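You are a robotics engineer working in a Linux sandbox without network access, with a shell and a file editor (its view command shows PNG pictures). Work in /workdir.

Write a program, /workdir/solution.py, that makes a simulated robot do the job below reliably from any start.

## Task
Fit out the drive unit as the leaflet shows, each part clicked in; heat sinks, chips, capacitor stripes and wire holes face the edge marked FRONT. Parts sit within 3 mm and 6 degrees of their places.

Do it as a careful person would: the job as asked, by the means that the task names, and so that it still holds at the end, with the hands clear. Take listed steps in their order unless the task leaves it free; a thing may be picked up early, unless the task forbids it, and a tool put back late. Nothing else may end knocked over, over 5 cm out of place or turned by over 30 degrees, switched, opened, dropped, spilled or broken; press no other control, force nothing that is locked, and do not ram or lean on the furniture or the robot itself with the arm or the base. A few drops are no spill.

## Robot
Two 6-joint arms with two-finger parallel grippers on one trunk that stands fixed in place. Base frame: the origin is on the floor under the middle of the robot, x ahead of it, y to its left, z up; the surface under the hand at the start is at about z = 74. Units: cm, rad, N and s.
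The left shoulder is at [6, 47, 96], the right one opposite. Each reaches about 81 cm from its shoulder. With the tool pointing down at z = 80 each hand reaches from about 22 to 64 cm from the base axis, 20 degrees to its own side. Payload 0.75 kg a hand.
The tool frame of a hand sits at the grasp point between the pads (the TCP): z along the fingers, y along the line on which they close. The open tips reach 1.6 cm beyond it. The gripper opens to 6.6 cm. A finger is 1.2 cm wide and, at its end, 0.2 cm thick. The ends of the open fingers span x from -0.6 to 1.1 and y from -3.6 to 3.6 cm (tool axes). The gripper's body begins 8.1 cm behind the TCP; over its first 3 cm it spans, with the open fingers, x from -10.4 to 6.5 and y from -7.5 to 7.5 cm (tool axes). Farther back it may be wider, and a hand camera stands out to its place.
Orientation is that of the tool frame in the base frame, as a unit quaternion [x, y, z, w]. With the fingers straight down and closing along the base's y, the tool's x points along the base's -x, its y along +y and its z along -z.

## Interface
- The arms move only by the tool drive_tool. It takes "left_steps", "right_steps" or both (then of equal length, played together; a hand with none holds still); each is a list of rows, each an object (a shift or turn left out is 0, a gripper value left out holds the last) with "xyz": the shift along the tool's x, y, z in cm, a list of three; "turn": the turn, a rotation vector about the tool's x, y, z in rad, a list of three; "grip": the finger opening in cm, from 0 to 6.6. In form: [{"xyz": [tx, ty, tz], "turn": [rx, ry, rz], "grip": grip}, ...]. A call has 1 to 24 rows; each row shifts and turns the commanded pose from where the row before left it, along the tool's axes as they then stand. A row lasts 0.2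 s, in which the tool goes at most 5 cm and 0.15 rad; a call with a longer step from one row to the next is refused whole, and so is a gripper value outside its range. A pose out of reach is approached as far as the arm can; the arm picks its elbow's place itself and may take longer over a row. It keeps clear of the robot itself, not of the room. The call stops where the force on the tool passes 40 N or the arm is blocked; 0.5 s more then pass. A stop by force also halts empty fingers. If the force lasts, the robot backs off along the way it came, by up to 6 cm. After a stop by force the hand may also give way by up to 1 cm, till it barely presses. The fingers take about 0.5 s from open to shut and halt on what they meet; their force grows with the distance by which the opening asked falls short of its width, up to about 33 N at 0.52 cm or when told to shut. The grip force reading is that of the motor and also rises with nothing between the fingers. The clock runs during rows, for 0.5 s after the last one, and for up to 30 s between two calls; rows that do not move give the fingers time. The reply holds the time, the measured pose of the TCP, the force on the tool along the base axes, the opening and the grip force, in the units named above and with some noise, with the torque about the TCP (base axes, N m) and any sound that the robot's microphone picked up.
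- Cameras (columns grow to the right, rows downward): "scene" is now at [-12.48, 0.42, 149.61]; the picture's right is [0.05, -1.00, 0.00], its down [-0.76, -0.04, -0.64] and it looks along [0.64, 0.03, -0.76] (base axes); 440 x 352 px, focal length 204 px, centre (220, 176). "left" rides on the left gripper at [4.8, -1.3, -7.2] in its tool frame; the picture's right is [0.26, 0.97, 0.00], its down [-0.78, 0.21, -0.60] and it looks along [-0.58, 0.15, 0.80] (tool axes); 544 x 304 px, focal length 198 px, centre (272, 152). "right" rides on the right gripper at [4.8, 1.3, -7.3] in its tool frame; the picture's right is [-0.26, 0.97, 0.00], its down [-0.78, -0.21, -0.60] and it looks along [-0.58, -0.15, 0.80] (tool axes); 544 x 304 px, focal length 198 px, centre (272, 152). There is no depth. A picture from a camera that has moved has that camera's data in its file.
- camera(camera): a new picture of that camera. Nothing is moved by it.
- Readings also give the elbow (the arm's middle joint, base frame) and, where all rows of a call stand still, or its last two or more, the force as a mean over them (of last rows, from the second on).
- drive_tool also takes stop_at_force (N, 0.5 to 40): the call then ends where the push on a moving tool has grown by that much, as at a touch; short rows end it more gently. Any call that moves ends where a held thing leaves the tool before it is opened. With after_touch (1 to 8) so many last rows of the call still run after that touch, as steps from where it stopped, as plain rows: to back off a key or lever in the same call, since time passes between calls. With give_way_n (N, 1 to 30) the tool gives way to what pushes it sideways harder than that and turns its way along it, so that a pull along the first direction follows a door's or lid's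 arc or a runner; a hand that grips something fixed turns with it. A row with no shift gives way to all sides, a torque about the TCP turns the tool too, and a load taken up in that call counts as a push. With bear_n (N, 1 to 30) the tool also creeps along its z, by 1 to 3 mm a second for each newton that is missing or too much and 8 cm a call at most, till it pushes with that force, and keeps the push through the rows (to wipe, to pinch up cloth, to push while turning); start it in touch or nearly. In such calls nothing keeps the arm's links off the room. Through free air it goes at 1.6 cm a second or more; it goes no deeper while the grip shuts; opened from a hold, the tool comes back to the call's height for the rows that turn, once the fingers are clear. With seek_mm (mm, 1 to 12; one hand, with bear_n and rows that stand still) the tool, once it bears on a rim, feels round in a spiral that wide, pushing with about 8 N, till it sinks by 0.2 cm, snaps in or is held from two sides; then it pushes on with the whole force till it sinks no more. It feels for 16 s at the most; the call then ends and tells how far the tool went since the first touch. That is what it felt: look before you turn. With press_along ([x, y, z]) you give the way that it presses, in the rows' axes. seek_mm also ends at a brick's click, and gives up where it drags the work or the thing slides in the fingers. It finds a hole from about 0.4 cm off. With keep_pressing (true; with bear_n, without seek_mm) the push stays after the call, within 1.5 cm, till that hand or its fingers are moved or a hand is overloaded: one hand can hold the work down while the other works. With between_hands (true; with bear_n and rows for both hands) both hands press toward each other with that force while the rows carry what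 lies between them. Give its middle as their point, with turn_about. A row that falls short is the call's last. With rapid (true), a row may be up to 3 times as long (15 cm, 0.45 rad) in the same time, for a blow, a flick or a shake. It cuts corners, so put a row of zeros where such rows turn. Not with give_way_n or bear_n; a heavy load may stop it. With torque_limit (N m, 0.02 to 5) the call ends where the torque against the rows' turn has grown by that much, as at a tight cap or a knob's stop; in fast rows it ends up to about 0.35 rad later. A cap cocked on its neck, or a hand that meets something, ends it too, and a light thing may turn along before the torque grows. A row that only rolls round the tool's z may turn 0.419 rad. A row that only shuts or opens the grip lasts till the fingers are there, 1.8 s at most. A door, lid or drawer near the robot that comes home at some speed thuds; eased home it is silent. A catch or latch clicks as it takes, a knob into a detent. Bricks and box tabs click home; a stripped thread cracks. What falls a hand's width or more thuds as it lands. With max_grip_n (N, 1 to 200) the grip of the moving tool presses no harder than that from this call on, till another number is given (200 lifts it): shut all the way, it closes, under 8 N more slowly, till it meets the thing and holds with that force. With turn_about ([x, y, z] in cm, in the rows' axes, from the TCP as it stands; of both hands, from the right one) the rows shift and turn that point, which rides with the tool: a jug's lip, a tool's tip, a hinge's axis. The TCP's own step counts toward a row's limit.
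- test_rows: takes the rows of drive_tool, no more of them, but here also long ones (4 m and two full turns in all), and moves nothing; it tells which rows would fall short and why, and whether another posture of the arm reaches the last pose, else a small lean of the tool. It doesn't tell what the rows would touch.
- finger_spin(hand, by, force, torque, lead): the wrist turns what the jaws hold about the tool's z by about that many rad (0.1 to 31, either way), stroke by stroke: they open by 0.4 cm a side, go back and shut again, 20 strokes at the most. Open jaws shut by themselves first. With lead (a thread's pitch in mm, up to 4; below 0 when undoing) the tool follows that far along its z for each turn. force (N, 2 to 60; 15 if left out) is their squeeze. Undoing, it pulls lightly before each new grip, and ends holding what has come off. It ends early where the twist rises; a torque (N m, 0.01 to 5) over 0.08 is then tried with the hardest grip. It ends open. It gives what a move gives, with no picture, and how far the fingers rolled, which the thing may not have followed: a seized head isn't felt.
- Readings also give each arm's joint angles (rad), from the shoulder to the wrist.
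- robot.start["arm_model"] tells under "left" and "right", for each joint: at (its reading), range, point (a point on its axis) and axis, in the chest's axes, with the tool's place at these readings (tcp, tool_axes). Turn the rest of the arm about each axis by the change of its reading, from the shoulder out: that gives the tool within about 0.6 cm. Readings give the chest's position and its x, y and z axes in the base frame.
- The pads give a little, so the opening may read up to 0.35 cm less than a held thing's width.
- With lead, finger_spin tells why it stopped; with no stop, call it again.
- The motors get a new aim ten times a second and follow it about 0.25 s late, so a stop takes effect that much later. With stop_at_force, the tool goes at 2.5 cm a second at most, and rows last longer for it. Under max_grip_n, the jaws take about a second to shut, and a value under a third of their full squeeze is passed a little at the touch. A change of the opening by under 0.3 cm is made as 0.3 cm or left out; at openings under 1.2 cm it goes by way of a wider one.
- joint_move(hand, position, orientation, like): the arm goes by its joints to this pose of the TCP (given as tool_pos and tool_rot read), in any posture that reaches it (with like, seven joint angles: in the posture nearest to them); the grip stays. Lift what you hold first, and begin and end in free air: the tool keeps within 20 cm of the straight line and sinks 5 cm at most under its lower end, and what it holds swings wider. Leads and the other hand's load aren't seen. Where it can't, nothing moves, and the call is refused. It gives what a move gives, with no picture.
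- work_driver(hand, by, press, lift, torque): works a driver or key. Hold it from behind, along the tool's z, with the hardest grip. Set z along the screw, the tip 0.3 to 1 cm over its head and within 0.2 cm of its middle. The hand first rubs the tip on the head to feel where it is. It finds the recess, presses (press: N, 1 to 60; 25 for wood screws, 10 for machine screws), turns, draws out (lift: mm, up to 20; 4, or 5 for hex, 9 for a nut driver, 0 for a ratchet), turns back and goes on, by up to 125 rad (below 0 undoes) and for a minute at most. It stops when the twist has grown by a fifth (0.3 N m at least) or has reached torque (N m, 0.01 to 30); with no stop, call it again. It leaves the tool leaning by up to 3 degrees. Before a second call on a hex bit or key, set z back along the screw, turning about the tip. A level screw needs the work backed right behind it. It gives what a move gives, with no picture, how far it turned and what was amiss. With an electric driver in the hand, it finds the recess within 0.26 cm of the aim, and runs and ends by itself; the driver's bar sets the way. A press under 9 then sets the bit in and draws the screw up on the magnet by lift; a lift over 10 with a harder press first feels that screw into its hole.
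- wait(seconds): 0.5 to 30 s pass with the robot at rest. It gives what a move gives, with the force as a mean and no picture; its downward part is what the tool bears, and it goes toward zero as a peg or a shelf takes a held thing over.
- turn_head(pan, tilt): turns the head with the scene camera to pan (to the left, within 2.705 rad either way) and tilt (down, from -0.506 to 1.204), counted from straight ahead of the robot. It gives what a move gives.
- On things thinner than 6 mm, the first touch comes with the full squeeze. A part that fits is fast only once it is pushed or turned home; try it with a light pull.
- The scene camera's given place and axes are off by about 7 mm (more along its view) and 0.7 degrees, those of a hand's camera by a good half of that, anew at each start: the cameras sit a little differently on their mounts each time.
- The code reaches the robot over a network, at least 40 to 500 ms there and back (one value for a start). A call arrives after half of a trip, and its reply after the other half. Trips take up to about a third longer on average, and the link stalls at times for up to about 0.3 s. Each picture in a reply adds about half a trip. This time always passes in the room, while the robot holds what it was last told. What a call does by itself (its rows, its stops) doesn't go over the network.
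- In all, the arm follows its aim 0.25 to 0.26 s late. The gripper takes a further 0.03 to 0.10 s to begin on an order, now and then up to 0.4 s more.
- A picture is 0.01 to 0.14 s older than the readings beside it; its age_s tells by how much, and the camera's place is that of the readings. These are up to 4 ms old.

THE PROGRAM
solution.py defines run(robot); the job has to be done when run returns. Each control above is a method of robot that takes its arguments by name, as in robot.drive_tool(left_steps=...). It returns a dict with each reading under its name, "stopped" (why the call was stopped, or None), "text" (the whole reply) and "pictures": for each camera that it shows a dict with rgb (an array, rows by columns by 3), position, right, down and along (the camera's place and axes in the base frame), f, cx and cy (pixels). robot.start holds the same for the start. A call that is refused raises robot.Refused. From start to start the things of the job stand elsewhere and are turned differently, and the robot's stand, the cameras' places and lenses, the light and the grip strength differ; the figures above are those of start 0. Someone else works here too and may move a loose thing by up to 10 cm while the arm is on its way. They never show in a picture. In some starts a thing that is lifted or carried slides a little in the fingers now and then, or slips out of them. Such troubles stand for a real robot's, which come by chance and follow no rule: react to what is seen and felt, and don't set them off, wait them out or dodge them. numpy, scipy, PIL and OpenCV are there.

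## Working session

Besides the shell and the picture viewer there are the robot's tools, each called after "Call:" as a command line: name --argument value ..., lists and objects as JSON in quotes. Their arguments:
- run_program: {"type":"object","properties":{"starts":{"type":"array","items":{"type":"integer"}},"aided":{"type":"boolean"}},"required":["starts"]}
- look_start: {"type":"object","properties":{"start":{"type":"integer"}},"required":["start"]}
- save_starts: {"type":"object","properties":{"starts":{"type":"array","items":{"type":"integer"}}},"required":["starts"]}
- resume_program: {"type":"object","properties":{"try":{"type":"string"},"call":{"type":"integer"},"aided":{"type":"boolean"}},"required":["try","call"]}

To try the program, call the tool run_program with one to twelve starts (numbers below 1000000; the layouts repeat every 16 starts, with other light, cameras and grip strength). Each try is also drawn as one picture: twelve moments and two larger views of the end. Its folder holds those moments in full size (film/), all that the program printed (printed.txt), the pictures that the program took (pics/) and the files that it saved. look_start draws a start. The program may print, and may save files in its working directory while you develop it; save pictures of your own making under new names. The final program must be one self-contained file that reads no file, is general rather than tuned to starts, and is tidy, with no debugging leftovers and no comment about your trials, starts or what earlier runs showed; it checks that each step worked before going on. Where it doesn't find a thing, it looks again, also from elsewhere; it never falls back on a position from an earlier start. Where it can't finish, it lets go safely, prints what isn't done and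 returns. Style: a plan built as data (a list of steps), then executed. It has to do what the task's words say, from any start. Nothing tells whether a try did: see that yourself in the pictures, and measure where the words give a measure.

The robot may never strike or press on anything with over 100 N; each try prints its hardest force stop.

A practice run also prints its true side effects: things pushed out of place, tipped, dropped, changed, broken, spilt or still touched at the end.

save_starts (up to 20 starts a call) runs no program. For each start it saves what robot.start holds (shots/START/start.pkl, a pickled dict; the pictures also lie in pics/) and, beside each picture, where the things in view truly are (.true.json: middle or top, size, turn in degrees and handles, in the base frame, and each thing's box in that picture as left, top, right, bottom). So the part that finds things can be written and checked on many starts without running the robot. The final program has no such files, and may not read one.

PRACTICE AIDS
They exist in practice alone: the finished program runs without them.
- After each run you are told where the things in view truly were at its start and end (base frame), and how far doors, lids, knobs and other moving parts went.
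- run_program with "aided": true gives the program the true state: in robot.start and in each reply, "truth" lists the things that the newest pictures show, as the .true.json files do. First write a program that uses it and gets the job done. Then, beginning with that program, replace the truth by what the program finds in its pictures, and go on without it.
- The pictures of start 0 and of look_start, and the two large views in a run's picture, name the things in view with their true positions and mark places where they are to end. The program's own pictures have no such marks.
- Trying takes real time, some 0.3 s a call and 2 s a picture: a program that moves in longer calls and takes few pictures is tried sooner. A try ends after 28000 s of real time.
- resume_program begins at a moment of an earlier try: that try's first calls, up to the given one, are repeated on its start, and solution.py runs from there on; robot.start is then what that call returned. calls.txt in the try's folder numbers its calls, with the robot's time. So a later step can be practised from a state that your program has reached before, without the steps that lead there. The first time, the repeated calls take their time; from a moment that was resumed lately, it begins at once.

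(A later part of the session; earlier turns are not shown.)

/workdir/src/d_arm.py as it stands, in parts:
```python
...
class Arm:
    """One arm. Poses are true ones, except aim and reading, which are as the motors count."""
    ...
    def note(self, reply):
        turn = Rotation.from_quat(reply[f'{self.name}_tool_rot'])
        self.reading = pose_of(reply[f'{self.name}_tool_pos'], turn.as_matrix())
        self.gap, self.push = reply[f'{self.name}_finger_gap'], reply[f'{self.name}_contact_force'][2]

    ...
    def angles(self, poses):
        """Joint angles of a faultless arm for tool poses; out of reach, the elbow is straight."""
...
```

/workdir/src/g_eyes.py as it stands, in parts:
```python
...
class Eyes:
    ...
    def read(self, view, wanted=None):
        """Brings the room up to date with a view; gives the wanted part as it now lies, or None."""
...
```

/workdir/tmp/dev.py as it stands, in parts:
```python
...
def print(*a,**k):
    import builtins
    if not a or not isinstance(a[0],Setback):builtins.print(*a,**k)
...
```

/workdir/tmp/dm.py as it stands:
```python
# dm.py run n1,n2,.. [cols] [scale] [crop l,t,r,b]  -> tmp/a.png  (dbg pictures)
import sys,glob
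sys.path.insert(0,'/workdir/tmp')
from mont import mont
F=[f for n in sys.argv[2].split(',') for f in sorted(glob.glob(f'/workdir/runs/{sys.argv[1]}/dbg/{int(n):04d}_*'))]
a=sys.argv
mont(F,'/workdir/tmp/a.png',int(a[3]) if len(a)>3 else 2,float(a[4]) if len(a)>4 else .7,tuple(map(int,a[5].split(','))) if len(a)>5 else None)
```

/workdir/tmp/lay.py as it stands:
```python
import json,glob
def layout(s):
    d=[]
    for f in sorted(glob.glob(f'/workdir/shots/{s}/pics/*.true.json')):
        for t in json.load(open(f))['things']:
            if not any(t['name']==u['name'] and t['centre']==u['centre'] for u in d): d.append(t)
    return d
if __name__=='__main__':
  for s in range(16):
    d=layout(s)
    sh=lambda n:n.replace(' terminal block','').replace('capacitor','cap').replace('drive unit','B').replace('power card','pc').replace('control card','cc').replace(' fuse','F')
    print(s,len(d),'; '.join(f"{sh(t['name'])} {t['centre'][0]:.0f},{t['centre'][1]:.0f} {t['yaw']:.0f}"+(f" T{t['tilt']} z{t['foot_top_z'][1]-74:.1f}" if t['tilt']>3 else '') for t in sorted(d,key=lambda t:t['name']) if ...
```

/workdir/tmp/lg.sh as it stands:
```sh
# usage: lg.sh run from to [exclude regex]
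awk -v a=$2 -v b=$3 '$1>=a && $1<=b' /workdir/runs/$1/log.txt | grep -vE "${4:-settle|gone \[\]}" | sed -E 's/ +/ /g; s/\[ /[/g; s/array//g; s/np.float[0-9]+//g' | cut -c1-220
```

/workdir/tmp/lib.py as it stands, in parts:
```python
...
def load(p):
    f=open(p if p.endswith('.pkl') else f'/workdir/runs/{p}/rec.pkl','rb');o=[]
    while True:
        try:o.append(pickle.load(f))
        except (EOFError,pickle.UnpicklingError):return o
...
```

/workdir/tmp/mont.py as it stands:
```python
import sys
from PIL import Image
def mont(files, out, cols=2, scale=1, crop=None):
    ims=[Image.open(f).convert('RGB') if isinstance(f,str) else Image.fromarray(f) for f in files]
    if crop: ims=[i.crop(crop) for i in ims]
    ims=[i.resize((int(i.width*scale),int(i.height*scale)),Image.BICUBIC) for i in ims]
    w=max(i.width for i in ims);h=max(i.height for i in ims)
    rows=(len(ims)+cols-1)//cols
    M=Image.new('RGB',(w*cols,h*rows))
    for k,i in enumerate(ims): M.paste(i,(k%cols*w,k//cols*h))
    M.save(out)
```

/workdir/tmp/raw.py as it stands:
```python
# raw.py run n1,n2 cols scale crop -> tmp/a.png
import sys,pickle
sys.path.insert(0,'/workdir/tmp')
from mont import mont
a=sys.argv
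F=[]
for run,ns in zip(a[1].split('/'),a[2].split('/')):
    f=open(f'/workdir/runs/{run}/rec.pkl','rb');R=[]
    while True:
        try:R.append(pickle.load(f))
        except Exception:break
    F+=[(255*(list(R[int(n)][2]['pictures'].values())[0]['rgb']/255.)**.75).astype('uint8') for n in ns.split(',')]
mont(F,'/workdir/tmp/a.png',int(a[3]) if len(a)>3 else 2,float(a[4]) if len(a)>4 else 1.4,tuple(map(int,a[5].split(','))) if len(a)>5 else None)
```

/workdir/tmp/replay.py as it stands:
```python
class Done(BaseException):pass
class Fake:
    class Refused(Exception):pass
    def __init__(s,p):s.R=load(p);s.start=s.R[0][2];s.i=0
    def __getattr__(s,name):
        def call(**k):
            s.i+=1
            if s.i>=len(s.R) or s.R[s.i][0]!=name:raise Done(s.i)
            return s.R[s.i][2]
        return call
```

Call:
run_program --starts '[0,2,3,5,6,9,12,13,14,15]' --aided true

```text
start 0: the program ran to its end; ended at 1602 s after 1094 calls; force stops 10, the hardest at 40 N; side effects: none; picture: runs/016_start0/film.png
truly, at the start (base frame, cm): drive unit middle [45.5, -5.2, 76.0], turned 83.0 degrees; power card middle [47.5, 32.0, 77.0], turned -90.0 degrees; power card middle [47.5, 25.0, 77.0], turned -90.0 degrees; power card middle [47.5, 18.0, 77.0], turned -90.0 degrees; control card middle [42.0, 22.0, 77.0], turned -90.0 degrees; relay middle [60.1, 22.6, 75.8], turned -44.0 degrees; relay middle [46.0, 44.2, 75.8], turned 81.0 degrees; capacitor middle [43.1, -25.4, 76.0], turned 152.0 degrees; capacitor middle [31.8, -43.5, 76.0], turned 93.0 degrees; choke middle [39.8, -44.5, 75.2], turned 73.0 degrees; choke middle [47.1, -43.6, 75.2], turned 61.0 degrees; blue fuse middle [24.3, 34.8, 74.4], turned -80.0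 degrees; red fuse middle [38.7, 35.4, 75.7], turned 0.0 degrees; three-way terminal block middle [30.9, -14.5, 75.3], turned -171.0 degrees; five-way terminal block middle [61.1, -36.0, 75.3], turned 155.0 degrees; two-way terminal block middle [25.2, -25.3, 75.3], turned 149.0 degrees
truly, at the end (base frame, cm): drive unit middle [45.6, -5.2, 76.0], turned 84.0 degrees; power card middle [38.7, -7.8, 79.3], turned 84.0 degrees; power card middle [38.0, -14.4, 79.2], turned 84.0 degrees; power card middle [39.5, -1.3, 79.2], turned 83.0 degrees; control card middle [39.9, 5.6, 79.3], turned 83.0 degrees; relay middle [42.9, -11.2, 78.5], turned -96.0 degrees; relay middle [42.4, -15.9, 78.5], turned 84.0 degrees; capacitor middle [43.9, -0.5, 78.7], turned 83.0 degrees; capacitor middle [44.5, 5.3, 78.7], turned 81.0 degrees; choke middle [48.6, -1.0, 77.9], turned -97.0 degrees; choke middle [49.3, 4.7, 77.9], turned -96.0 degrees; blue fuse middle [47.0, -16.5, 78.3], turned 84.0 degrees; red fuse middle [47.5, -11.7, 78.3], turned 84.0 degrees; yellow fuse middle [48.1, -6.9, 78.3], turned -97.0 degrees; three-way terminal block middle [51.7, -16.8, 78.0], turned 84.0 degrees; five-way terminal block middle [52.5, -10.0, 78.0], turned 84.0 degrees
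Not fitted: relay

start 2: the program ran to its end; ended at 1183 s after 798 calls; force stops 0; side effects: none; picture: runs/016_start2/film.png
truly, at the start (base frame, cm): drive unit middle [49.0, -5.0, 76.0], turned -90.0 degrees; power card middle [57.5, 32.0, 77.0], turned -90.0 degrees; power card middle [57.5, 25.0, 77.0], turned -90.0 degrees; power card middle [57.5, 18.0, 77.0], turned -90.0 degrees; control card middle [52.0, 22.0, 77.0], turned -90.0 degrees; relay middle [71.4, 17.4, 75.8], turned 91.0 degrees; relay middle [76.5, 28.6, 75.8], turned -70.0 degrees; relay middle [35.8, 14.5, 74.9], turned -175.0 degrees; capacitor middle [59.3, -22.5, 76.0], turned -161.0 degrees; capacitor middle [49.0, -23.9, 76.0], turned -56.0 degrees; choke middle [48.0, -38.2, 75.2], turned -149.0 degrees; choke middle [58.4, -36.5, 75.2], turned -146.0 degrees; blue fuse middle [31.8, 30.7, 74.4], turned 59.0 degrees; red fuse middle [29.7, 3.4, 74.4], turned 102.0 degrees; yellow fuse middle [48.3, 43.0, 74.4], turned -34.0 degrees; three-way terminal block middle [64.0, -19.4, 75.3], turned -162.0 degrees
truly, at the end (base frame, cm): drive unit middle [49.0, -5.0, 76.0], turned -90.0 degrees; power card middle [55.5, -1.6, 79.3], turned -89.0 degrees; power card middle [55.5, -8.3, 79.3], turned -91.0 degrees; power card middle [55.5, 5.0, 79.2], turned -89.0 degrees; control card middle [55.9, -15.2, 79.4], turned -91.0 degrees; relay middle [51.0, 1.2, 78.4], turned 89.0 degrees; relay middle [51.0, -3.6, 78.5], turned -91.0 degrees; relay middle [51.0, 6.0, 78.5], turned -89.0 degrees; capacitor middle [51.2, -15.3, 78.7], turned -89.0 degrees; capacitor middle [51.2, -9.5, 78.7], turned -92.0 degrees; choke middle [46.4, -9.5, 77.9],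 turned 90.0 degrees; choke middle [46.4, -15.3, 77.9], turned 90.0 degrees; blue fuse middle [46.3, 6.0, 78.3], turned 89.0 degrees; red fuse middle [46.3, 1.2, 78.3], turned 91.0 degrees; yellow fuse middle [46.3, -3.6, 78.3], turned 89.0 degrees; three-way terminal block middle [41.6, 5.8, 78.0], turned -90.0 degrees
All parts are clicked in.

start 3: the program ran to its end; ended at 1302 s after 856 calls; force stops 0; side effects: none; picture: runs/016_start3/film.png
truly, at the start (base frame, cm): drive unit middle [48.0, 2.0, 76.0], turned -4.0 degrees; power card middle [57.5, 32.0, 77.0], turned -90.0 degrees; power card middle [57.5, 25.0, 77.0], turned -90.0 degrees; power card middle [57.5, 18.0, 77.0], turned -90.0 degrees; control card middle [52.0, 22.0, 77.0], turned -90.0 degrees; relay middle [67.4, 38.8, 75.8], turned -154.0 degrees; relay middle [55.6, 38.8, 74.9], turned 141.0 degrees; relay middle [48.8, -12.2, 75.8], turned 28.0 degrees; capacitor middle [48.5, -21.7, 76.0], turned -79.0 degrees; capacitor middle [64.8, -28.2, 76.0], turned -121.0 degrees; choke middle [38.2, -33.0, 75.2], turned -49.0 degrees; choke middle [48.5, -35.3, 75.2], turned 28.0 degrees; blue fuse middle [32.0, 21.7, 74.4], turned 124.0 degrees; red fuse middle [62.4, 20.5, 74.4], turned -142.0 degrees; yellow fuse middle [74.9, 31.4, 74.4], turned -31.0 degrees; three-way terminal block middle [54.0, -18.1, 75.3], turned 42.0 degrees
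truly, at the end (base frame, cm): drive unit middle [48.0, 2.0, 76.0], turned -4.0 degrees; power card middle [45.0, 8.8, 79.3], turned -4.0 degrees; power card middle [38.4, 9.1, 79.2], turned -4.0 degrees; power card middle [51.6, 8.3, 79.3], turned -4.0 degrees; relay middle [41.9, 4.4, 78.4], turned 176.0 degrees; relay middle [46.7, 4.1, 78.4], turned -5.0 degrees; relay middle [37.1, 4.7, 78.4], turned -4.0 degrees; capacitor middle [52.6, 3.9, 78.7], turned -3.0 degrees; choke middle [52.3, -0.9, 77.9], turned 87.0 degrees; choke middle [58.1, -1.2, 77.9], turned -2.0 degrees; blue fuse middle [36.9, 0.0, 78.3], turned -4.0 degrees; red fuse middle [41.6, -0.3, 78.3], turned -4.0 degrees; yellow fuse middle [46.4, -0.6, 78.3], turned -5.0 degrees
All parts are clicked in.

start 5: the program ran to its end; ended at 1283 s after 873 calls; force stops 0; side effects: none; picture: runs/016_start5/film.png
truly, at the start (base frame, cm): drive unit middle [45.3, -4.8, 76.0], turned -90.0 degrees; power card middle [52.5, 32.0, 77.0], turned -90.0 degrees; power card middle [52.5, 25.0, 77.0], turned -90.0 degrees; power card middle [52.5, 18.0, 77.0], turned -90.0 degrees; control card middle [47.0, 22.0, 77.0], turned -90.0 degrees; relay middle [60.1, 12.5, 75.8], turned 99.0 degrees; relay middle [60.9, -8.3, 75.8], turned 100.0 degrees; relay middle [37.8, 11.4, 75.4], turned 1.0 degrees; capacitor middle [49.3, -25.3, 76.0], turned -153.0 degrees; capacitor middle [44.7, -44.5, 76.0], turned -95.0 degrees; choke middle [27.2, -6.1, 75.2], turned -158.0 degrees; choke middle [41.7, -27.4, 75.2], turned 94.0 degrees; blue fuse middle [58.8, 22.5, 74.4], turned -7.0 degrees; red fuse middle [49.1, 44.2, 74.4], turned -48.0 degrees; yellow fuse middle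 [66.4, 26.5, 74.4], turned -20.0 degrees; three-way terminal block middle [53.3, -32.9, 75.3], turned 142.0 degrees
truly, at the end (base frame, cm): drive unit middle [44.9, -5.2, 76.0], turned -90.0 degrees; power card middle [51.3, -8.5, 79.3], turned -91.0 degrees; power card middle [51.4, 4.8, 79.2], turned -90.0 degrees; power card middle [51.4, -1.7, 79.3], turned -90.0 degrees; control card middle [51.6, -15.3, 79.2], turned -91.0 degrees; relay middle [47.0, 5.8, 78.5], turned 90.0 degrees; relay middle [46.9, -3.8, 78.8], turned 90.0 degrees; relay middle [46.9, 1.0, 78.4], turned 88.0 degrees; capacitor middle [47.0, -9.7, 78.7], turned -91.0 degrees; capacitor middle [47.0, -15.5, 78.7], turned -91.0 degrees; choke middle [42.2, -9.6, 77.9], turned 179.0 degrees; choke middle [42.2, -15.4, 77.9], turned 0.0 degrees; blue fuse middle [42.2, 5.8, 78.3], turned -91.0 degrees; red fuse middle [42.2, 1.1, 78.3], turned 88.0 degrees; yellow fuse middle [42.2, -3.7, 78.3], turned -90.0 degrees; three-way terminal block middle [37.5, 5.7, 78.0], turned -90.0 degrees
All parts are clicked in.

start 6: the program ran to its end; ended at 1776 s after 991 calls; force stops 0; side effects: none; picture: runs/016_start6/film.png
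truly, at the start (base frame, cm): drive unit middle [50.8, -2.8, 76.0], turned -165.0 degrees; power card middle [57.5, 32.0, 77.0], turned -90.0 degrees; power card middle [57.5, 25.0, 77.0], turned -90.0 degrees; power card middle [57.5, 18.0, 77.0], turned -90.0 degrees; control card middle [52.0, 22.0, 77.0], turned -90.0 degrees; relay middle [36.3, 33.9, 75.8], turned -149.0 degrees; relay middle [62.0, 33.9, 75.8], turned -131.0 degrees; relay middle [51.3, 38.9, 74.9], turned -107.0 degrees; capacitor middle [56.2, -30.4, 76.0], turned -76.0 degrees; capacitor middle [48.0, -38.3, 76.0], turned -96.0 degrees; choke middle [38.1, -21.2, 75.2], turned 52.0 degrees; choke middle [71.7, -31.2, 75.2], turned -82.0 degrees; blue fuse middle [29.0, 19.6, 74.4], turned -156.0 degrees; red fuse middle [71.4, 25.2, 74.4], turned 84.0 degrees; yellow fuse middle [66.3, 16.1, 74.4], turned -75.0 degrees; three-way terminal block middle [40.0, -27.6, 75.3], turned -131.0 degrees
truly, at the end (base frame, cm): drive unit middle [50.8, -2.8, 76.0], turned -165.0 degrees; power card middle [62.0, -6.6, 79.3], turned -165.0 degrees; power card middle [55.8, -8.3, 79.3], turned -165.0 degrees; power card middle [49.4, -9.9, 79.3], turned -165.0 degrees; control card middle [42.8, -12.0, 79.2], turned -165.0 degrees; relay middle [61.9, -1.9, 78.5], turned -164.0 degrees; relay middle [57.3, -3.2, 78.4], turned 16.0 degrees; relay middle [52.7, -4.4, 78.5], turned 15.0 degrees; capacitor middle [47.0, -6.1, 78.7], turned -164.0 degrees; capacitor middle [41.4, -7.6, 78.7], turned -165.0 degrees; choke middle [45.8, -1.5, 77.9], turned -165.0 degrees; choke middle [40.2, -3.0, 77.9], turned 15.0 degrees; three-way terminal block middle [59.3, 7.1, 78.0], turned -165.0 degrees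; five-way terminal block middle [52.8, 5.3, 78.0], turned -165.0 degrees; two-way terminal block middle [46.5, 3.7, 78.0], turned -165.0 degrees; four-way terminal block middle [40.2, 2.0, 78.0], turned -164.0 degrees
All parts are clicked in.

start 9: the program ran to its end; ended at 1267 s after 767 calls; force stops 0; side effects: none; picture: runs/016_start9/film.png
truly, at the start (base frame, cm): drive unit middle [54.0, 0.5, 76.0], turned -89.0 degrees; power card middle [52.5, 37.0, 77.0], turned -90.0 degrees; power card middle [52.5, 30.0, 77.0], turned -90.0 degrees; power card middle [52.5, 23.0, 77.0], turned -90.0 degrees; control card middle [47.0, 27.0, 77.0], turned -90.0 degrees; relay middle [68.8, 39.5, 75.8], turned 172.0 degrees; relay middle [35.8, 11.7, 75.8], turned -173.0 degrees; relay middle [43.6, 18.2, 76.2], turned 102.0 degrees; capacitor middle [34.3, -12.7, 76.0], turned -45.0 degrees; capacitor middle [56.7, -18.6, 76.0], turned -69.0 degrees; choke middle [57.4, -23.4, 75.2], turned 2.0 degrees; choke middle [26.9, -3.5, 75.2], turned -1.0 degrees; blue fuse middle [26.9, 10.2, 74.4], turned 130.0 degrees; red fuse middle [57.1, 24.9, 75.6], turned 0.0 degrees; yellow fuse middle [34.8, 2.4, 74.4], turned 129.0 degrees; three-way terminal block middle [29.9, -39.0, 75.3], turned -114.0 degrees
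truly, at the end (base frame, cm): drive unit middle [54.0, 0.5, 76.0], turned -90.0 degrees; power card middle [60.4, 10.6, 79.3], turned -89.0 degrees; power card middle [52.5, 30.0, 77.0], turned -90.0 degrees; power card middle [60.5, 3.9, 79.2], turned -90.0 degrees; control card middle [60.9, -9.6, 79.3], turned -90.0 degrees; relay middle [56.0, 1.9, 78.5], turned 90.0 degrees; relay middle [55.9, 6.7, 78.4], turned -90.0 degrees; relay middle [55.9, 11.5, 78.4], turned 91.0 degrees; capacitor middle [56.2, -9.8, 78.7], turned -92.0 degrees; capacitor middle [56.2, -4.0, 78.7], turned -92.0 degrees; choke middle [51.4, -4.1, 77.9], turned 0.0 degrees; choke middle [51.4, -9.9, 77.9], turned 0.0 degrees; blue fuse middle [51.2, 11.5, 78.3], turned 89.0 degrees; red fuse middle [51.2, 6.6, 78.3], turned -89.0 degrees; yellow fuse middle [51.3, 1.8, 78.3], turned 89.0 degrees; three-way terminal block middle [46.5, 11.2, 78.0], turned -90.0 degrees
Not fitted: power card

start 12: the program ran to its end; ended at 1161 s after 764 calls; force stops 0; side effects: none; picture: runs/016_start12/film.png
truly, at the start (base frame, cm): drive unit middle [44.1, -5.0, 76.0], turned -90.0 degrees; power card middle [52.5, 32.0, 77.0], turned -90.0 degrees; power card middle [52.5, 25.0, 77.0], turned -90.0 degrees; power card middle [52.5, 18.0, 77.0], turned -90.0 degrees; control card middle [47.0, 22.0, 77.0], turned -90.0 degrees; relay middle [46.8, 39.1, 75.4], turned -159.0 degrees; relay middle [30.9, 26.2, 75.8], turned 123.0 degrees; relay middle [57.8, -1.2, 75.8], turned 21.0 degrees; capacitor middle [34.8, -25.4, 76.0], turned 11.0 degrees; capacitor middle [43.6, -35.6, 76.0], turned -5.0 degrees; choke middle [63.3, -28.0, 75.2], turned 24.0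 degrees; choke middle [56.6, -35.6, 75.2], turned -25.0 degrees; red fuse middle [60.1, 33.0, 74.4], turned 24.0 degrees; yellow fuse middle [29.8, 8.4, 74.4], turned 159.0 degrees; three-way terminal block middle [62.7, -36.3, 75.3], turned 101.0 degrees; five-way terminal block middle [42.0, -25.2, 75.3], turned 3.0 degrees
truly, at the end (base frame, cm): drive unit middle [44.0, -5.0, 76.0], turned -90.0 degrees; power card middle [50.5, -8.1, 79.3], turned -89.0 degrees; power card middle [50.5, -1.6, 79.2], turned -90.0 degrees; power card middle [50.5, 5.0, 79.3], turned -89.0 degrees; control card middle [50.9, -15.1, 79.2], turned -91.0 degrees; relay middle [46.0, 1.2, 78.4], turned 89.0 degrees; relay middle [46.0, 6.0, 78.4], turned -90.0 degrees; relay middle [46.0, -3.6, 78.4], turned -88.0 degrees; capacitor middle [46.2, -9.5, 78.7], turned -89.0 degrees; capacitor middle [46.2, -15.3, 78.7], turned -90.0 degrees; choke middle [41.4, -15.3, 77.9], turned 0.0 degrees; choke middle [41.4, -9.5, 77.9], turned 0.0 degrees; blue fuse middle [41.3, 6.0, 78.3], turned 88.0 degrees; red fuse middle [41.3, 1.2, 78.3], turned -90.0 degrees; yellow fuse middle [41.3, -3.6, 78.3], turned 89.0 degrees; three-way terminal block middle [36.6, 5.8, 78.0], turned -90.0 degrees
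All parts are clicked in.

start 13: the program ran to its end; ended at 1285 s after 814 calls; force stops 0; side effects: none; picture: runs/016_start13/film.png
truly, at the start (base frame, cm): drive unit middle [50.9, -1.0, 76.0], turned -88.0 degrees; power card middle [57.5, 37.0, 77.0], turned -90.0 degrees; power card middle [57.5, 30.0, 77.0], turned -90.0 degrees; power card middle [57.5, 23.0, 77.0], turned -90.0 degrees; control card middle [52.0, 27.0, 77.0], turned -90.0 degrees; relay middle [64.5, 39.3, 75.8], turned -55.0 degrees; relay middle [45.0, 15.4, 75.4], turned 149.0 degrees; relay middle [35.9, 12.4, 75.8], turned -170.0 degrees; capacitor middle [51.7, -19.5, 76.0], turned 113.0 degrees; capacitor middle [56.3, -29.2, 76.0], turned -40.0 degrees; choke middle [38.6, -19.2, 75.2], turned 109.0 degrees; choke middle [47.2, -26.3, 75.2], turned -67.0 degrees; blue fuse middle [32.2, 44.3, 74.4], turned 154.0 degrees; red fuse middle [34.9, 30.0, 74.4], turned -175.0 degrees; yellow fuse middle [30.5, 22.9, 74.4], turned 41.0 degrees; three-way terminal block middle [63.3, -37.6, 75.3], turned -97.0 degrees
truly, at the end (base frame, cm): drive unit middle [50.9, -1.0, 76.0], turned -88.0 degrees; power card middle [57.0, 9.3, 79.2], turned -87.0 degrees; power card middle [57.3, 2.7, 79.2], turned -87.0 degrees; power card middle [57.5, -3.9, 79.3], turned -88.0 degrees; control card middle [58.2, -10.8, 79.3], turned -88.0 degrees; relay middle [52.7, 5.3, 78.5], turned -88.0 degrees; relay middle [52.9, 0.5, 78.5], turned -89.0 degrees; relay middle [52.5, 10.1, 78.5], turned 92.0 degrees; capacitor middle [53.5, -11.2, 78.7], turned -87.0 degrees; capacitor middle [53.3, -5.4, 78.7], turned -89.0 degrees; choke middle [48.7, -11.4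, 77.9], turned 92.0 degrees; choke middle [48.5, -5.6, 77.9], turned 91.0 degrees; blue fuse middle [47.7, 9.9, 78.3], turned 91.0 degrees; red fuse middle [48.0, 5.1, 78.3], turned 91.0 degrees; three-way terminal block middle [43.1, 9.5, 78.0], turned -89.0 degrees; five-way terminal block middle [43.3, 2.7, 78.0], turned -88.0 degrees
All parts are clicked in.

start 14: the program ran to its end; ended at 1039 s after 775 calls; force stops 0; side effects: none; picture: runs/016_start14/film.png
truly, at the start (base frame, cm): drive unit middle [49.7, -3.5, 76.0], turned -85.0 degrees; power card middle [57.5, 32.0, 77.0], turned -90.0 degrees; power card middle [57.5, 25.0, 77.0], turned -90.0 degrees; power card middle [57.5, 18.0, 77.0], turned -90.0 degrees; control card middle [52.0, 22.0, 77.0], turned -90.0 degrees; relay middle [34.2, 40.0, 75.8], turned 94.0 degrees; relay middle [68.1, 25.2, 75.8], turned -105.0 degrees; relay middle [36.3, 21.6, 75.8], turned -141.0 degrees; capacitor middle [46.0, -23.9, 76.0], turned 159.0 degrees; capacitor middle [58.8, -28.9, 76.0], turned -45.0 degrees; choke middle [65.3, -16.0, 75.2], turned 138.0 degrees; choke middle [41.9, -36.3, 75.2], turned -21.0 degrees; blue fuse middle [42.9, 42.6, 74.4], turned -117.0 degrees; red fuse middle [66.1, 31.8, 74.4], turned -6.0 degrees; yellow fuse middle [49.1, 34.7, 75.7], turned 4.0 degrees; three-way terminal block middle [53.9, -39.2, 75.3], turned 24.0 degrees
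truly, at the end (base frame, cm): drive unit middle [49.4, -3.7, 76.0], turned -84.0 degrees; power card middle [54.8, 6.9, 79.3], turned -83.0 degrees; power card middle [55.6, 0.4, 79.3], turned -83.0 degrees; power card middle [56.3, -6.2, 79.3], turned -84.0 degrees; control card middle [57.4, -13.0, 79.2], turned -84.0 degrees; relay middle [50.2, 7.4, 78.5], turned -84.0 degrees; relay middle [50.7, 2.7, 78.4], turned -84.0 degrees; relay middle [51.3, -2.1, 78.5], turned -83.0 degrees; capacitor middle [52.1, -8.0, 78.7], turned -83.0 degrees; capacitor middle [52.8, -13.7, 78.7], turned -84.0 degrees; choke middle [48.0, -14.3, 77.9], turned 97.0 degrees; choke middle [47.4, -8.5, 77.9], turned -84.0 degrees; blue fuse middle [45.5, 6.9, 78.3], turned 97.0 degrees; red fuse middle [46.1, 2.1, 78.6], turned 97.0 degrees; yellow fuse middle [46.6, -2.6, 78.3], turned 95.0 degrees; three-way terminal block middle [40.9, 6.2, 78.0], turned -83.0 degrees
All parts are clicked in.

start 15: the program ran to its end; ended at 1142 s after 824 calls; force stops 0; side effects: none; picture: runs/016_start15/film.png
truly, at the start (base frame, cm): drive unit middle [39.0, -5.0, 76.0], turned -90.0 degrees; power card middle [47.5, 32.0, 77.0], turned -90.0 degrees; power card middle [47.5, 25.0, 77.0], turned -90.0 degrees; power card middle [47.5, 18.0, 77.0], turned -90.0 degrees; control card middle [42.0, 22.0, 77.0], turned -90.0 degrees; relay middle [53.9, 11.1, 75.8], turned -36.0 degrees; relay middle [45.4, 45.5, 75.8], turned -34.0 degrees; relay middle [27.5, 12.3, 75.8], turned -136.0 degrees; capacitor middle [53.8, -21.7, 76.0], turned 103.0 degrees; capacitor middle [29.7, -34.7, 76.0], turned -83.0 degrees; choke middle [41.2, -49.5, 75.2],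 turned -139.0 degrees; choke middle [55.9, -30.9, 75.2], turned -18.0 degrees; blue fuse middle [55.0, 6.0, 74.4], turned 94.0 degrees; red fuse middle [47.2, 38.2, 74.7], turned 71.0 degrees; yellow fuse middle [25.7, 0.6, 74.4], turned -142.0 degrees; five-way terminal block middle [56.1, -13.8, 75.3], turned -62.0 degrees
truly, at the end (base frame, cm): drive unit middle [39.0, -5.0, 76.0], turned -90.0 degrees; power card middle [45.5, -8.2, 79.2], turned -89.0 degrees; power card middle [45.6, -1.6, 79.3], turned -90.0 degrees; power card middle [45.5, 5.0, 79.2], turned -90.0 degrees; control card middle [45.9, -15.1, 79.2], turned -91.0 degrees; relay middle [41.0, -3.6, 78.4], turned -89.0 degrees; relay middle [41.0, 6.0, 78.4], turned -90.0 degrees; relay middle [41.0, 1.2, 78.5], turned 91.0 degrees; capacitor middle [41.2, -9.5, 78.7], turned -90.0 degrees; capacitor middle [41.2, -15.3, 78.7], turned -90.0 degrees; choke middle [36.4, -15.3, 77.9], turned 90.0 degrees; choke middle [36.4, -9.5, 77.9], turned 180.0 degrees; blue fuse middle [36.3, 6.0, 78.3], turned 89.0 degrees; yellow fuse middle [36.3, -3.6, 78.3], turned -90.0 degrees; three-way terminal block middle [31.6, 5.8, 78.0], turned -90.0 degrees; five-way terminal block middle [31.6, -1.0, 78.0], turned -90.0 degrees
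All parts are clicked in.
```

```bash
cd /workdir; cp -r src /tmp/src_016; for r in runs/016_*; do echo "== $r"; grep -E "SETBACK|END|INSPECTED|<<" $r/log.txt | grep -v -E "snap|<< \['stopped" | cut -c1-130; done
```

```text
== runs/016_start0
347 500 SETBACK stopped in row 19 (left hand): the force on the tool passed its limit at 40 N (the readings are from after the sto
380 551 SETBACK stopped in row 23 (left hand): the force on the tool passed its limit at 40 N (the readings are from after the sto
413 606 SETBACK stopped in row 23 (left hand): the force on the tool passed its limit at 40 N (the readings are from after the sto
446 657 SETBACK stopped in row 3 (left hand): the force on the tool passed its limit at 40 N (the readings are from after the stop
479 709 SETBACK stopped in row 3 (left hand): the force on the tool passed its limit at 40 N (the readings are from after the stop
516 765 SETBACK stopped in row 3 (left hand): the force on the tool passed its limit at 40 N (the readings are from after the stop
547 815 SETBACK stopped in row 23 (left hand): the force on the tool passed its limit at 40 N (the readings are from after the sto
577 862 SETBACK stopped in row 23 (left hand): the force on the tool passed its limit at 40 N (the readings are from after the sto
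608 911 SETBACK stopped in row 23 (left hand): the force on the tool passed its limit at 40 N (the readings are from after the sto
637 959 SETBACK stopped in row 23 (left hand): the force on the tool passed its limit at 40 N (the readings are from after the sto
1094 1602 END ['relay'] cpu 105.89
== runs/016_start12
315 488 SETBACK the relay did not click in
319 494   INSPECTED [-0.04  0.07 -0.02 -0.41  0.9   0.9 ]
345 531 SETBACK the relay did not click in
349 537   INSPECTED [-0.03  0.1  -0.04 -0.44  0.69  0.88]
764 1161 END [] cpu 64.75
== runs/016_start13
253 417 SETBACK the relay is not where it was
681 1073 SETBACK the 5-way terminal block is not where it was
814 1285 END [] cpu 63.79
== runs/016_start14
281 390 SETBACK the relay may have slid
285 396   INSPECTED [-0.01 -0.09 -0.05 -0.49  0.52 -0.62]
775 1039 END [] cpu 65.99
== runs/016_start15
142 197 SETBACK the power card may have slid
146 203   INSPECTED [-0.23 -0.11 -0.17 -1.39  1.8   0.73]
174 239 SETBACK the power card did not click in
178 245   INSPECTED [ 0.39  0.11  0.14  0.14 -5.37  2.02]
624 861 SETBACK the yellow fuse may have slid
628 868   INSPECTED [-0.03 -0.31 -0.2  -1.86  0.78 -0.05]
675 950    << ["left hand out of reach, approached as far as the arm can: row 6 (row 6: the arm would meet the robot's body; short
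676 951    << ["stopped in row 2 (left hand): the force on the tool changed by as much as was asked; the commanded pose now lies o
676 951 SETBACK the left arm fell short
683 960    << ["left hand out of reach, approached as far as the arm can: row 4 (row 4: the arm would meet the robot's body; short
684 961    << ["stopped in row 2 (left hand): the force on the tool changed by as much as was asked; the commanded pose now lies o
684 961 SETBACK the left arm fell short
688 968    << ["left hand out of reach, approached as far as the arm can: row 6 (row 6: the arm would meet the robot's body; short
689 969    << ["stopped in row 3 (left hand): the force on the tool changed by as much as was asked; the commanded pose now lies o
689 969 SETBACK the left arm fell short
824 1142 END [] cpu 78.51
== runs/016_start2
222 350 SETBACK the control card did not click in
226 356   INSPECTED [-0.06 -0.33 -0.09 -3.86 -0.23  0.44]
374 571 SETBACK the capacitor is not where it was
798 1183 END [] cpu 64.89
== runs/016_start3
787 1189 SETBACK the 2-way terminal block may have slid
792 1198   INSPECTED [-0.03  0.    0.03  0.14  0.71 -0.18]
856 1302 END [] cpu 76.63
== runs/016_start5
403 611 SETBACK the relay did not click in
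408 620   INSPECTED [ 0.05  0.23 -0.1   3.5  -0.41 -0.34]
814 1196 SETBACK the 2-way terminal block may have slid
818 1202   INSPECTED [ 0.06 -0.01  0.04  0.16 -1.38 -0.67]
873 1283 END [] cpu 78.32
== runs/016_start6
169 322 SETBACK the power card does not come up
991 1775 END [] cpu 83.38
== runs/016_start9
121 209 SETBACK the power card did not click in
125 218   INSPECTED [ 0.06  0.1   0.07  1.05 -0.62 -0.52]
152 261 SETBACK no grip leads from the power card to its socket
152 261 SETBACK no grip leads from the power card to its socket
152 261 SETBACK no grip leads from the power card to its socket
152 261 SETBACK no grip leads from the power card to its socket
152 261 SETBACK no grip leads from the power card to its socket
152 261 SETBACK no grip leads from the power card to its socket
152 261 SETBACK no grip leads from the power card to its socket
152 261 SETBACK no grip leads from the power card to its socket
152 261 SETBACK no grip leads from the power card to its socket
152 261 SETBACK no grip leads from the power card to its socket
291 512 SETBACK the relay may have slid
295 520   INSPECTED [-0.16 -0.01 -0.65 -0.25  3.16  0.58]
767 1267 END ['power card'] cpu 75.34
```

```bash
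cd /workdir && sh tmp/lg.sh 016_start0 300 348 'press|settle' | cut -c1-230; python3 tmp/dm.py 016_start0 $(ls runs/016_start0/dbg | awk -F_ '$1+0>318 && $1+0<348{printf "%s%d", s, $1; s=","}') 3 0.5; grep -h SEEN runs/016_start5/log.txt runs/016_start14/log.txt | grep -E "relay|red fuse" | cut -c1-200
```

```text
308 436 << ['heard: snap']
310 437 SEEN relay True [-0.01 0.2 0.11 0.75 0.02 -0.41] lean 0.8 [('true', ([-0.05, -0.14, 0.1 ]), 0.0, 2)]
312 440 STEP Step(part='relay', x=-1.4, y=2.2) cpu 28.96
312 440 look at [22.26 22.29 75.5 ] 0
314 442 tray 0.95 [-0.53 -0.07 0.07 -1.19 -0. -0.29]
314 442 gone []
314 442 look at [20.76 22.69 75.5 ] 1
317 450 gone []
321 459 look at [67.01 -64.03 75.5 ] 0
323 462 gone []
323 462 look at [49.43 44.24 75.5 ] 0
325 464 tray 0.94 [1.64 0.06 0.43 0.09 -1.54 -0.48]
325 464 gone []
325 464 look at [61.74 21.7 75.5 ] 0
327 467 gone []
327 467 look at [34. 44. 75.5] 0
329 470 tray 0.69 [-0.29 1.2 0.83 -0. -1.51 0.31]
329 470 gone []
329 470 look at [48. 44. 75.5] 1
331 474 gone []
331 474 look at [34. -44. 75.5] 0
333 477 gone []
333 477 look at [50.28 -15.24 77.4 ] 0
335 480 board 0.66 8.0 [-0.07 -0.01 -0.17 0.22 0.28 -0.3 ]
335 480 gone []
335 480 look at [40.36 -14. 77.4 ] 0
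337 482 board 0.63 2.46 [-0. -0.01 -0.05 0.3 0.04 -0.06]
337 482 gone []
337 482 look at [51.4 -6.31 77.4 ] 0
339 484 board 0.76 3.67 [0.01 0.14 -0.05 0.11 0.05 -0.15]
339 484 gone []
339 484 look at [41.47 -5.07 77.4 ] 0
341 486 board 0.71 0.65 [0.03 0.02 -0.02 0.08 -0.01 -0.16]
341 486 gone []
341 486 look at [52.51 2.62 77.4 ] 0
344 493 board 0.79 14.38 [0.18 -0. -0.28 -0.03 -0.3 0.17]
344 493 gone []
344 493 look at [42.59 3.86 77.4 ] 0
346 495 board 0.77 6.68 [-0.08 -0.03 0. 0.46 0.27 0.11]
346 495 gone []
346 495 look at [24. 60. 75.5] 0
347 500 << ['stopped in row 19 (left hand): the force on the tool passed its limit at 40 N (the readings are from after the stop); the commanded pose is now the measured one']
347 500 SETBACK stopped in row 19 (left hand): the force on the tool passed its limit at 40 N (the readings are from after the stop); the commanded pose is now the measured one
283 430   SEEN relay True [-0.01  0.02  0.01  0.65 -0.34 -0.4 ] lean 21.99 [('true', array([ 0. , -0.1,  0. ]), 0.0, 1)]
354 543   SEEN relay True [ 0.01  0.05  0.    0.69 -0.43 -1.3 ] lean 44.19 [('true', array([ 0. , -0.2,  0. ]), -2.0, 1)]
400 606   SEEN relay False [-0.03 -0.11  0.19 -0.75  0.77  0.84] lean 20.77 [('true', array([ 0. , -0.2,  0.2]), 0.0, 1)]
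437 657   SEEN relay False [-0.1  -0.02  0.16  0.19  1.05  0.53] lean 21.19 [('true', array([ 0.1, -0.2,  0.2]), 0.0, 1)]
644 954   SEEN red fuse True [ 0.01  0.04 -0.1   0.83 -0.57 -1.81] lean 44.53 [('true', array([ 0.05, -0.31,  0.05]), -1.0, 0)]
258 360   SEEN relay True [-0.04 -0.08 -0.06 -0.45  0.76 -0.08] lean 5.57 [('true', array([ 0.03, -0.24,  0.1 ]), 0.0, 2)]
307 423   SEEN relay True [-0.04  0.01  0.07  0.29 -0.36 -0.65] lean 22.09 [('true', array([ 0.05, -0.26,  0.  ]), 0.0, 0)]
343 466   SEEN relay True [-0.    0.02 -0.03  1.08 -1.1   0.6 ] lean 36.12 [('true', array([ 0.07, -0.18,  0.1 ]), 1.0, 2)]
582 787   SEEN red fuse False [ 0.04 -0.02  0.15  0.27 -0.2   1.12] lean 44.18 [('true', array([ 0.03, -0.27,  0.35]), 2.0, 1)]
```

View /workdir/tmp/a.png

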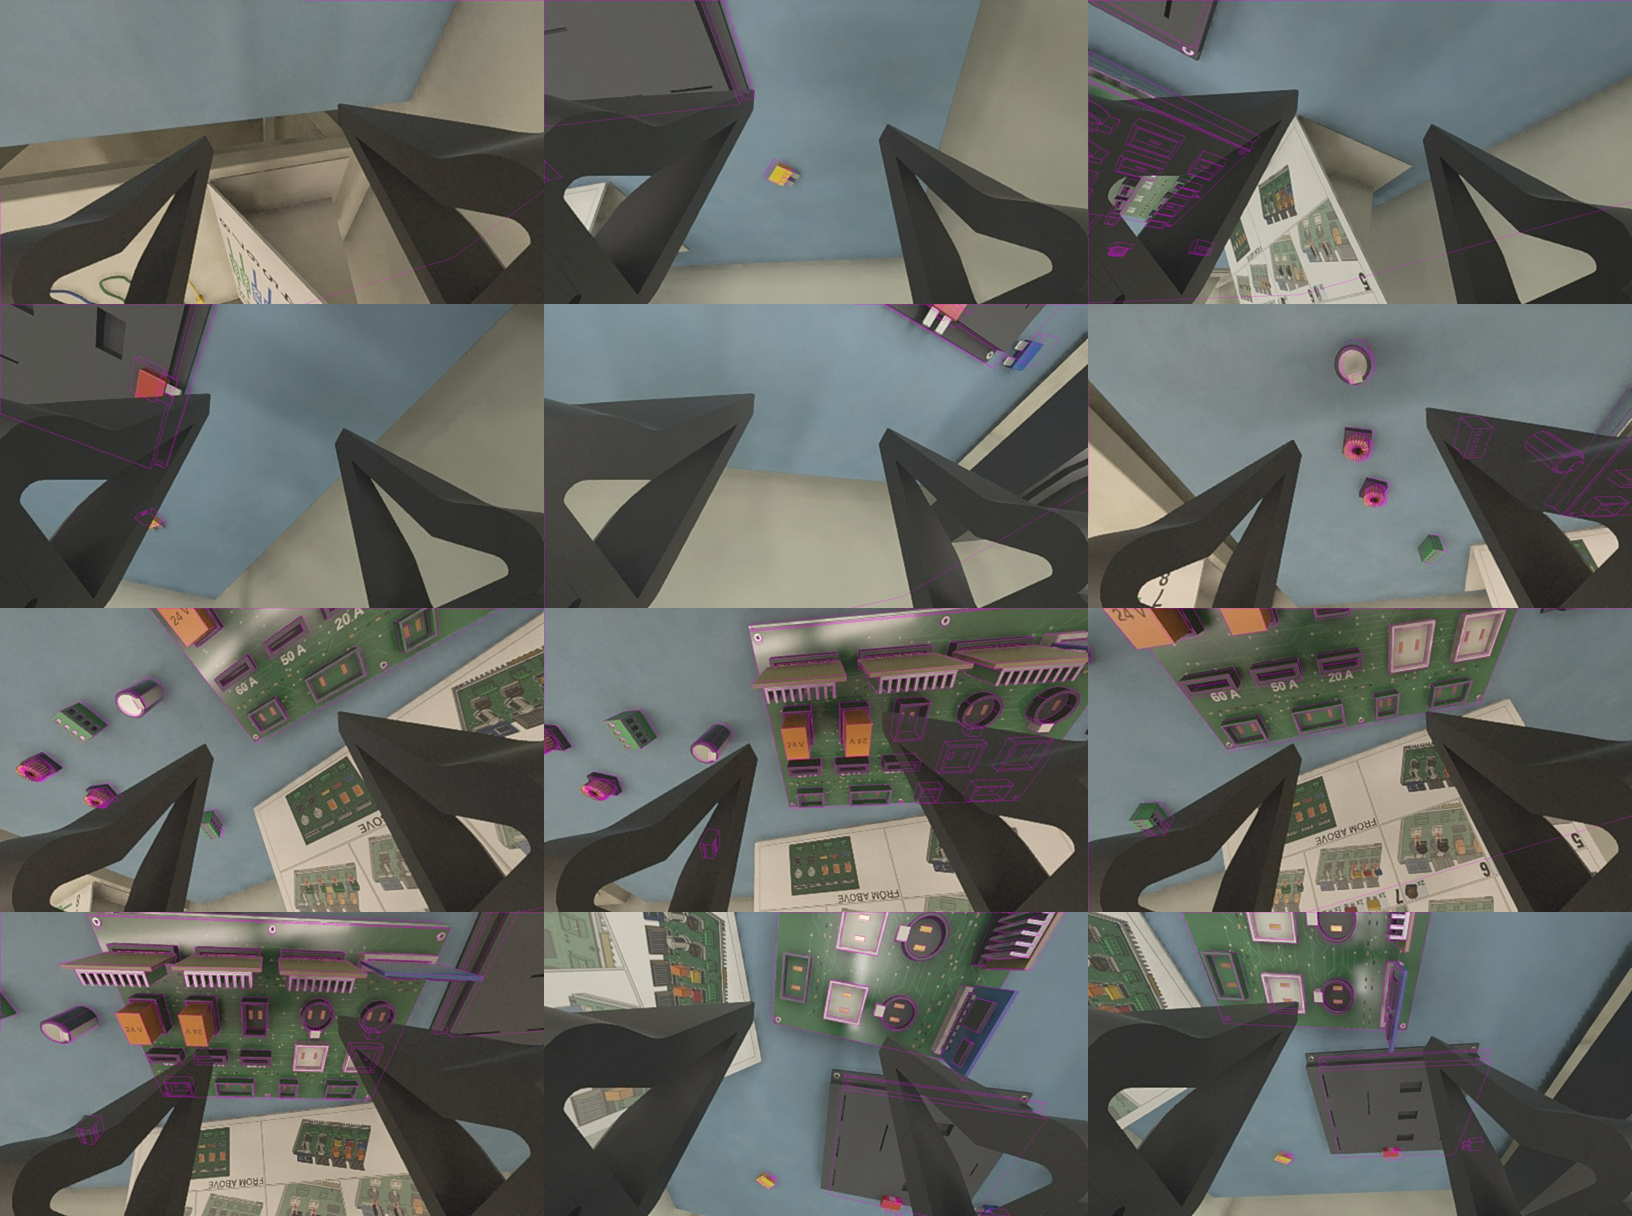

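```bash
cd /workdir && cat > tmp/c7.py <<'E'
exec(open('/workdir/tmp/lib.py').read())
R=load('016_start0');S={}
for n,r in enumerate(R):
    for t in r[2].get('truth',[]):
        if t['name']=='relay' and t['centre'][2]<77:S.setdefault((tuple(t['centre']),t['tilt']),[]).append(n)
for k in S:print(k,S[k][:12],S[k][-1])
a=Arm('left',R[0][2])
for n in (345,347,380,446):a.note(R[n][2]);print(n,a.reading[:3,3],a.reading[:3,2],a.angles(a.reading),R[n][2]['left_contact_force'])
print([n for n,r in enumerate(R) if r[1].get('camera')=='scene'])
E
python3 tmp/c7.py; sh tmp/lg.sh 016_start0 0 85 'gone|board|tray' | cut -c1-120 | head -50; python3 tmp/raw.py 016_start0 321,314,317 3 1.2
```

```text
((60.1, 22.6, 75.8), 0) [0, 1, 2, 3, 4, 5, 6, 7, 8, 9, 10, 11] 265
((46.0, 44.2, 75.8), 0) [0, 1, 2, 3, 4, 5, 6, 7, 8, 9, 10, 11] 213
((20.1, 22.7, 75.8), 0) [17, 18, 27, 28, 33, 34, 52, 53, 54, 55, 134, 135] 1052
((30.2, 0.8, 76.6), 1) [219] 219
((30.2, 0.8, 76.4), 1) [220] 220
((30.1, 0.9, 76.1), 1) [221] 221
((30.1, 0.9, 75.8), 2) [222] 222
((30.2, 0.8, 75.8), 1) [223] 223
((30.3, 0.6, 75.8), 1) [224, 225, 226] 226
((30.3, 0.6, 75.8), 0) [227, 228, 229, 230, 231, 232, 233] 233
((30.4, 0.6, 75.8), 0) [234, 277] 277
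((30.2, 0.4, 76.2), 1) [235] 235
((60.3, 22.6, 75.8), 0) [266] 266
((60.2, 22.7, 76.6), 0) [267] 267
((30.5, 0.6, 76.7), 0) [272] 272
((30.5, 0.5, 76.5), 0) [273] 273
((30.6, 0.5, 76.4), 0) [274] 274
((30.4, 0.7, 76.0), 1) [275] 275
((30.3, 0.7, 75.8), 1) [276] 276
((30.5, 0.4, 75.8), 0) [278] 278
((30.6, 0.5, 75.8), 0) [279, 280, 281, 282, 283, 284, 285, 286, 287] 287
((30.4, 0.3, 76.3), 1) [288] 288
345 [42.54  4.42 88.21] [ 0.02  0.05 -1.  ] [-0.88  1.07  0.59  0.05  1.52 -2.1 ] [-2.8, 2.4, 0.1]
347 [32.32 53.77 87.36] [-0.05  0.01 -1.  ] [ 0.24  0.16  2.1   0.02  0.93 -0.78] [0.7, 0.1, 0.8]
380 [26.43 58.02 86.2 ] [-0.04  0.02 -1.  ] [0.47 0.06 2.26 0.05 0.86 1.18] [-4.0, -0.5, -0.8]
446 [24.19 58.61 85.58] [-0.06 -0.01 -1.  ] [0.54 0.04 2.31 0.04 0.85 1.45] [0.9, -2.4, -0.5]
[3, 12, 21, 321, 349, 382, 415, 448, 481, 518, 549, 579, 610]
21 37 look at [45.38 42.92 75.5 ] 0
23 39 blob [46.93 43.98 75.5 ] ('relay', ([46.64, 43.75, 75.88]), 'up', ([0., -0., 1.]), 0.87, 4.3, 2)
23 39 look at [57.73 35.63 75.5 ] 0
25 41 blob [60.56 36.77 75.5 ] ('yellow fuse', ([60.97, 37.28, 74.64]), 'up', ([0., 1., -0.]), 0.92, 4.2, 1)
25 41 look at [22.76 32.73 75.5 ] 0
27 45 blob [24.23 34.46 75.5 ] ('blue fuse', ([24.92, 34.38, 74.33]), 'up', ([-0., 1., -0.]), 0.95, 4.0, 1)
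27 45 look at [37.22 32.71 76.8 ] 0
29 47 blob [38.85 34.45 76.8 ] ('red fuse', ([39.17, 34.84, 75.98]), 'up', ([-0. , 1. , -0.02]), 0.93, 4.3, 1)
29 47 look at [59.85 21.88 75.5 ] 0
31 50 blob [60.78 21.86 75.5 ] ('relay', ([60.44, 21.87, 75.76]), 'up', ([-0. , -0.01, 1. ]), 0.87, 4.4, 3)
31 50 look at [21.41 21.71 75.5 ] 0
33 53 look at [42. 21.16 76.8 ] 0
35 55 blob [42.9 21.33 76.8 ] ('control card', ([42.39, 21.4 , 77.05]), 'up', ([-0. , 0.03, 1. ]), 0.93, 2.8, 1)
35 55 blob [50.13 25.11 75.5 ] ('power card', ([47.84, 24.42, 76.98]), 'up', ([0. , 0.04, 1. ]), 0.93, 2.0, 1)
35 55 look at [31.4 -15.03 75.5 ] 0
37 59 blob [31.3 -14.41 75.5 ] ('3-way terminal block', ([31.37, -14.52, 75.24]), 'up', ([-0.01, -0. , 1. ]), 0.86, 4.1,
37 59 look at [43.55 -25.74 75.5 ] 0
39 62 blob [43.86 -25.92 75.5 ] ('capacitor', ([43.44, -25.59, 75.85]), 'up', ([-0., -0., 1.]), 0.95, 3.4, 1)
39 62 look at [25.82 -25.84 75.5 ] 0
41 65 blob [25.45 -25.12 75.5 ] ('2-way terminal block', ([25.53, -25.3 , 75.24]), 'up', ([-0.01, -0. , 1. ]), 0.87, 3.7
41 65 look at [40.92 -33.75 75.5 ] 0
43 67 blob [39.79 -44.23 75.5 ] ('choke', ([40.06, -44.79, 74.99]), 'up', ([0., -0., 1.]), 0.83, 2.9, 1)
43 67 blob [40.77 -33.56 75.5 ] ('4-way terminal block', ([40.78, -33.56, 75.21]), 'up', ([-0.01, -0. , 1. ]), 0.88, 4.1
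43 67 look at [61.41 -36.17 75.5 ] 0
45 70 blob [61.11 -36.11 75.5 ] ('5-way terminal block', ([61.36, -36.29, 75.04]), 'up', ([-0.01, -0. , 1. ]), 0.83, 4.0
45 70 look at [47.28 -43.58 75.5 ] 0
47 73 blob [47.02 -43.67 75.5 ] ('choke', ([47.33, -43.88, 74.87]), 'up', ([-0., 0., 1.]), 0.85, 3.2, 1)
47 73 look at [32.61 -43.95 75.5 ] 0
49 75 blob [32.42 -43.66 75.5 ] ('capacitor', ([31.95, -43.59, 75.89]), 'up', ([0. , 0.01, 1. ]), 0.93, 3.7, 1)
49 75 look at [20.54 22.49 75.5 ] 1
52 82 look at [47.88 31.9 76.8 ] 0
54 85 blob [48.13 31.41 76.8 ] ('power card', ([47.92, 31.46, 76.87]), 'up', ([0. , 0.01, 1. ]), 0.91, 2.8, 1)
54 85 look at [49.31 19.69 76.8 ] 0
56 88 blob [47.83 17.17 76.8 ] ('power card', ([47.83, 17.39, 76.89]), 'up', ([-0. , 0.02, 1. ]), 0.94, 3.8, 1)
56 88 look at [34. 44. 75.5] 0
58 92 look at [34. -44. 75.5] 1
60 96 STEP Step(part='power card', x=-10.0, y=7.2) cpu 11.73
60 96 plan 0 2.6 pick 0.67 skew 0.0 left close[0. 1. 0.] along[-0.71 0. -0.71] tip[-0.4 -0.5 3.5]
63 102 wanted ('power card', 0.98, 2.8, ([0.3 , 0.04, 0.02, -0.42, -1.08, -0.18]), 1)
63 102 cost 0.67 0.67 sunk -0.02
64 105 settle [0.07 -0.03 -0.26] [-0.16 -0.24 0.34]
64 105 settle [0.1 0.83 -2.4 ] [-0.16 -0.24 0.34]
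65 106 settle [-0.01 0.08 0.15] [-0.41 0.1 -0.33]
66 107 settle [0.16 -0.11 0.35] [-0.48 -0.23 -0.6 ]
67 108 settle [0.08 -0.17 0.29] [-0.36 -0.41 -0.47]
68 109 settle [-0.07 -0.01 0.04] [0.02 0.03 -0.32]
69 110 shut 1.1 1.23 [-0. -0.05 -0. 0.21 0.03 0.24]
72 113 hold firm 0.86 5774 loose 0.86 5770 [-0.01 -0. -0.01 -0.04 0.09 0. ]
72 113 move 0 1.92 0
75 122 hold firm 0.97 6028 loose 0.97 6006 [0.03 -0.01 0.01 -0.06 -0.31 -0.06]
```

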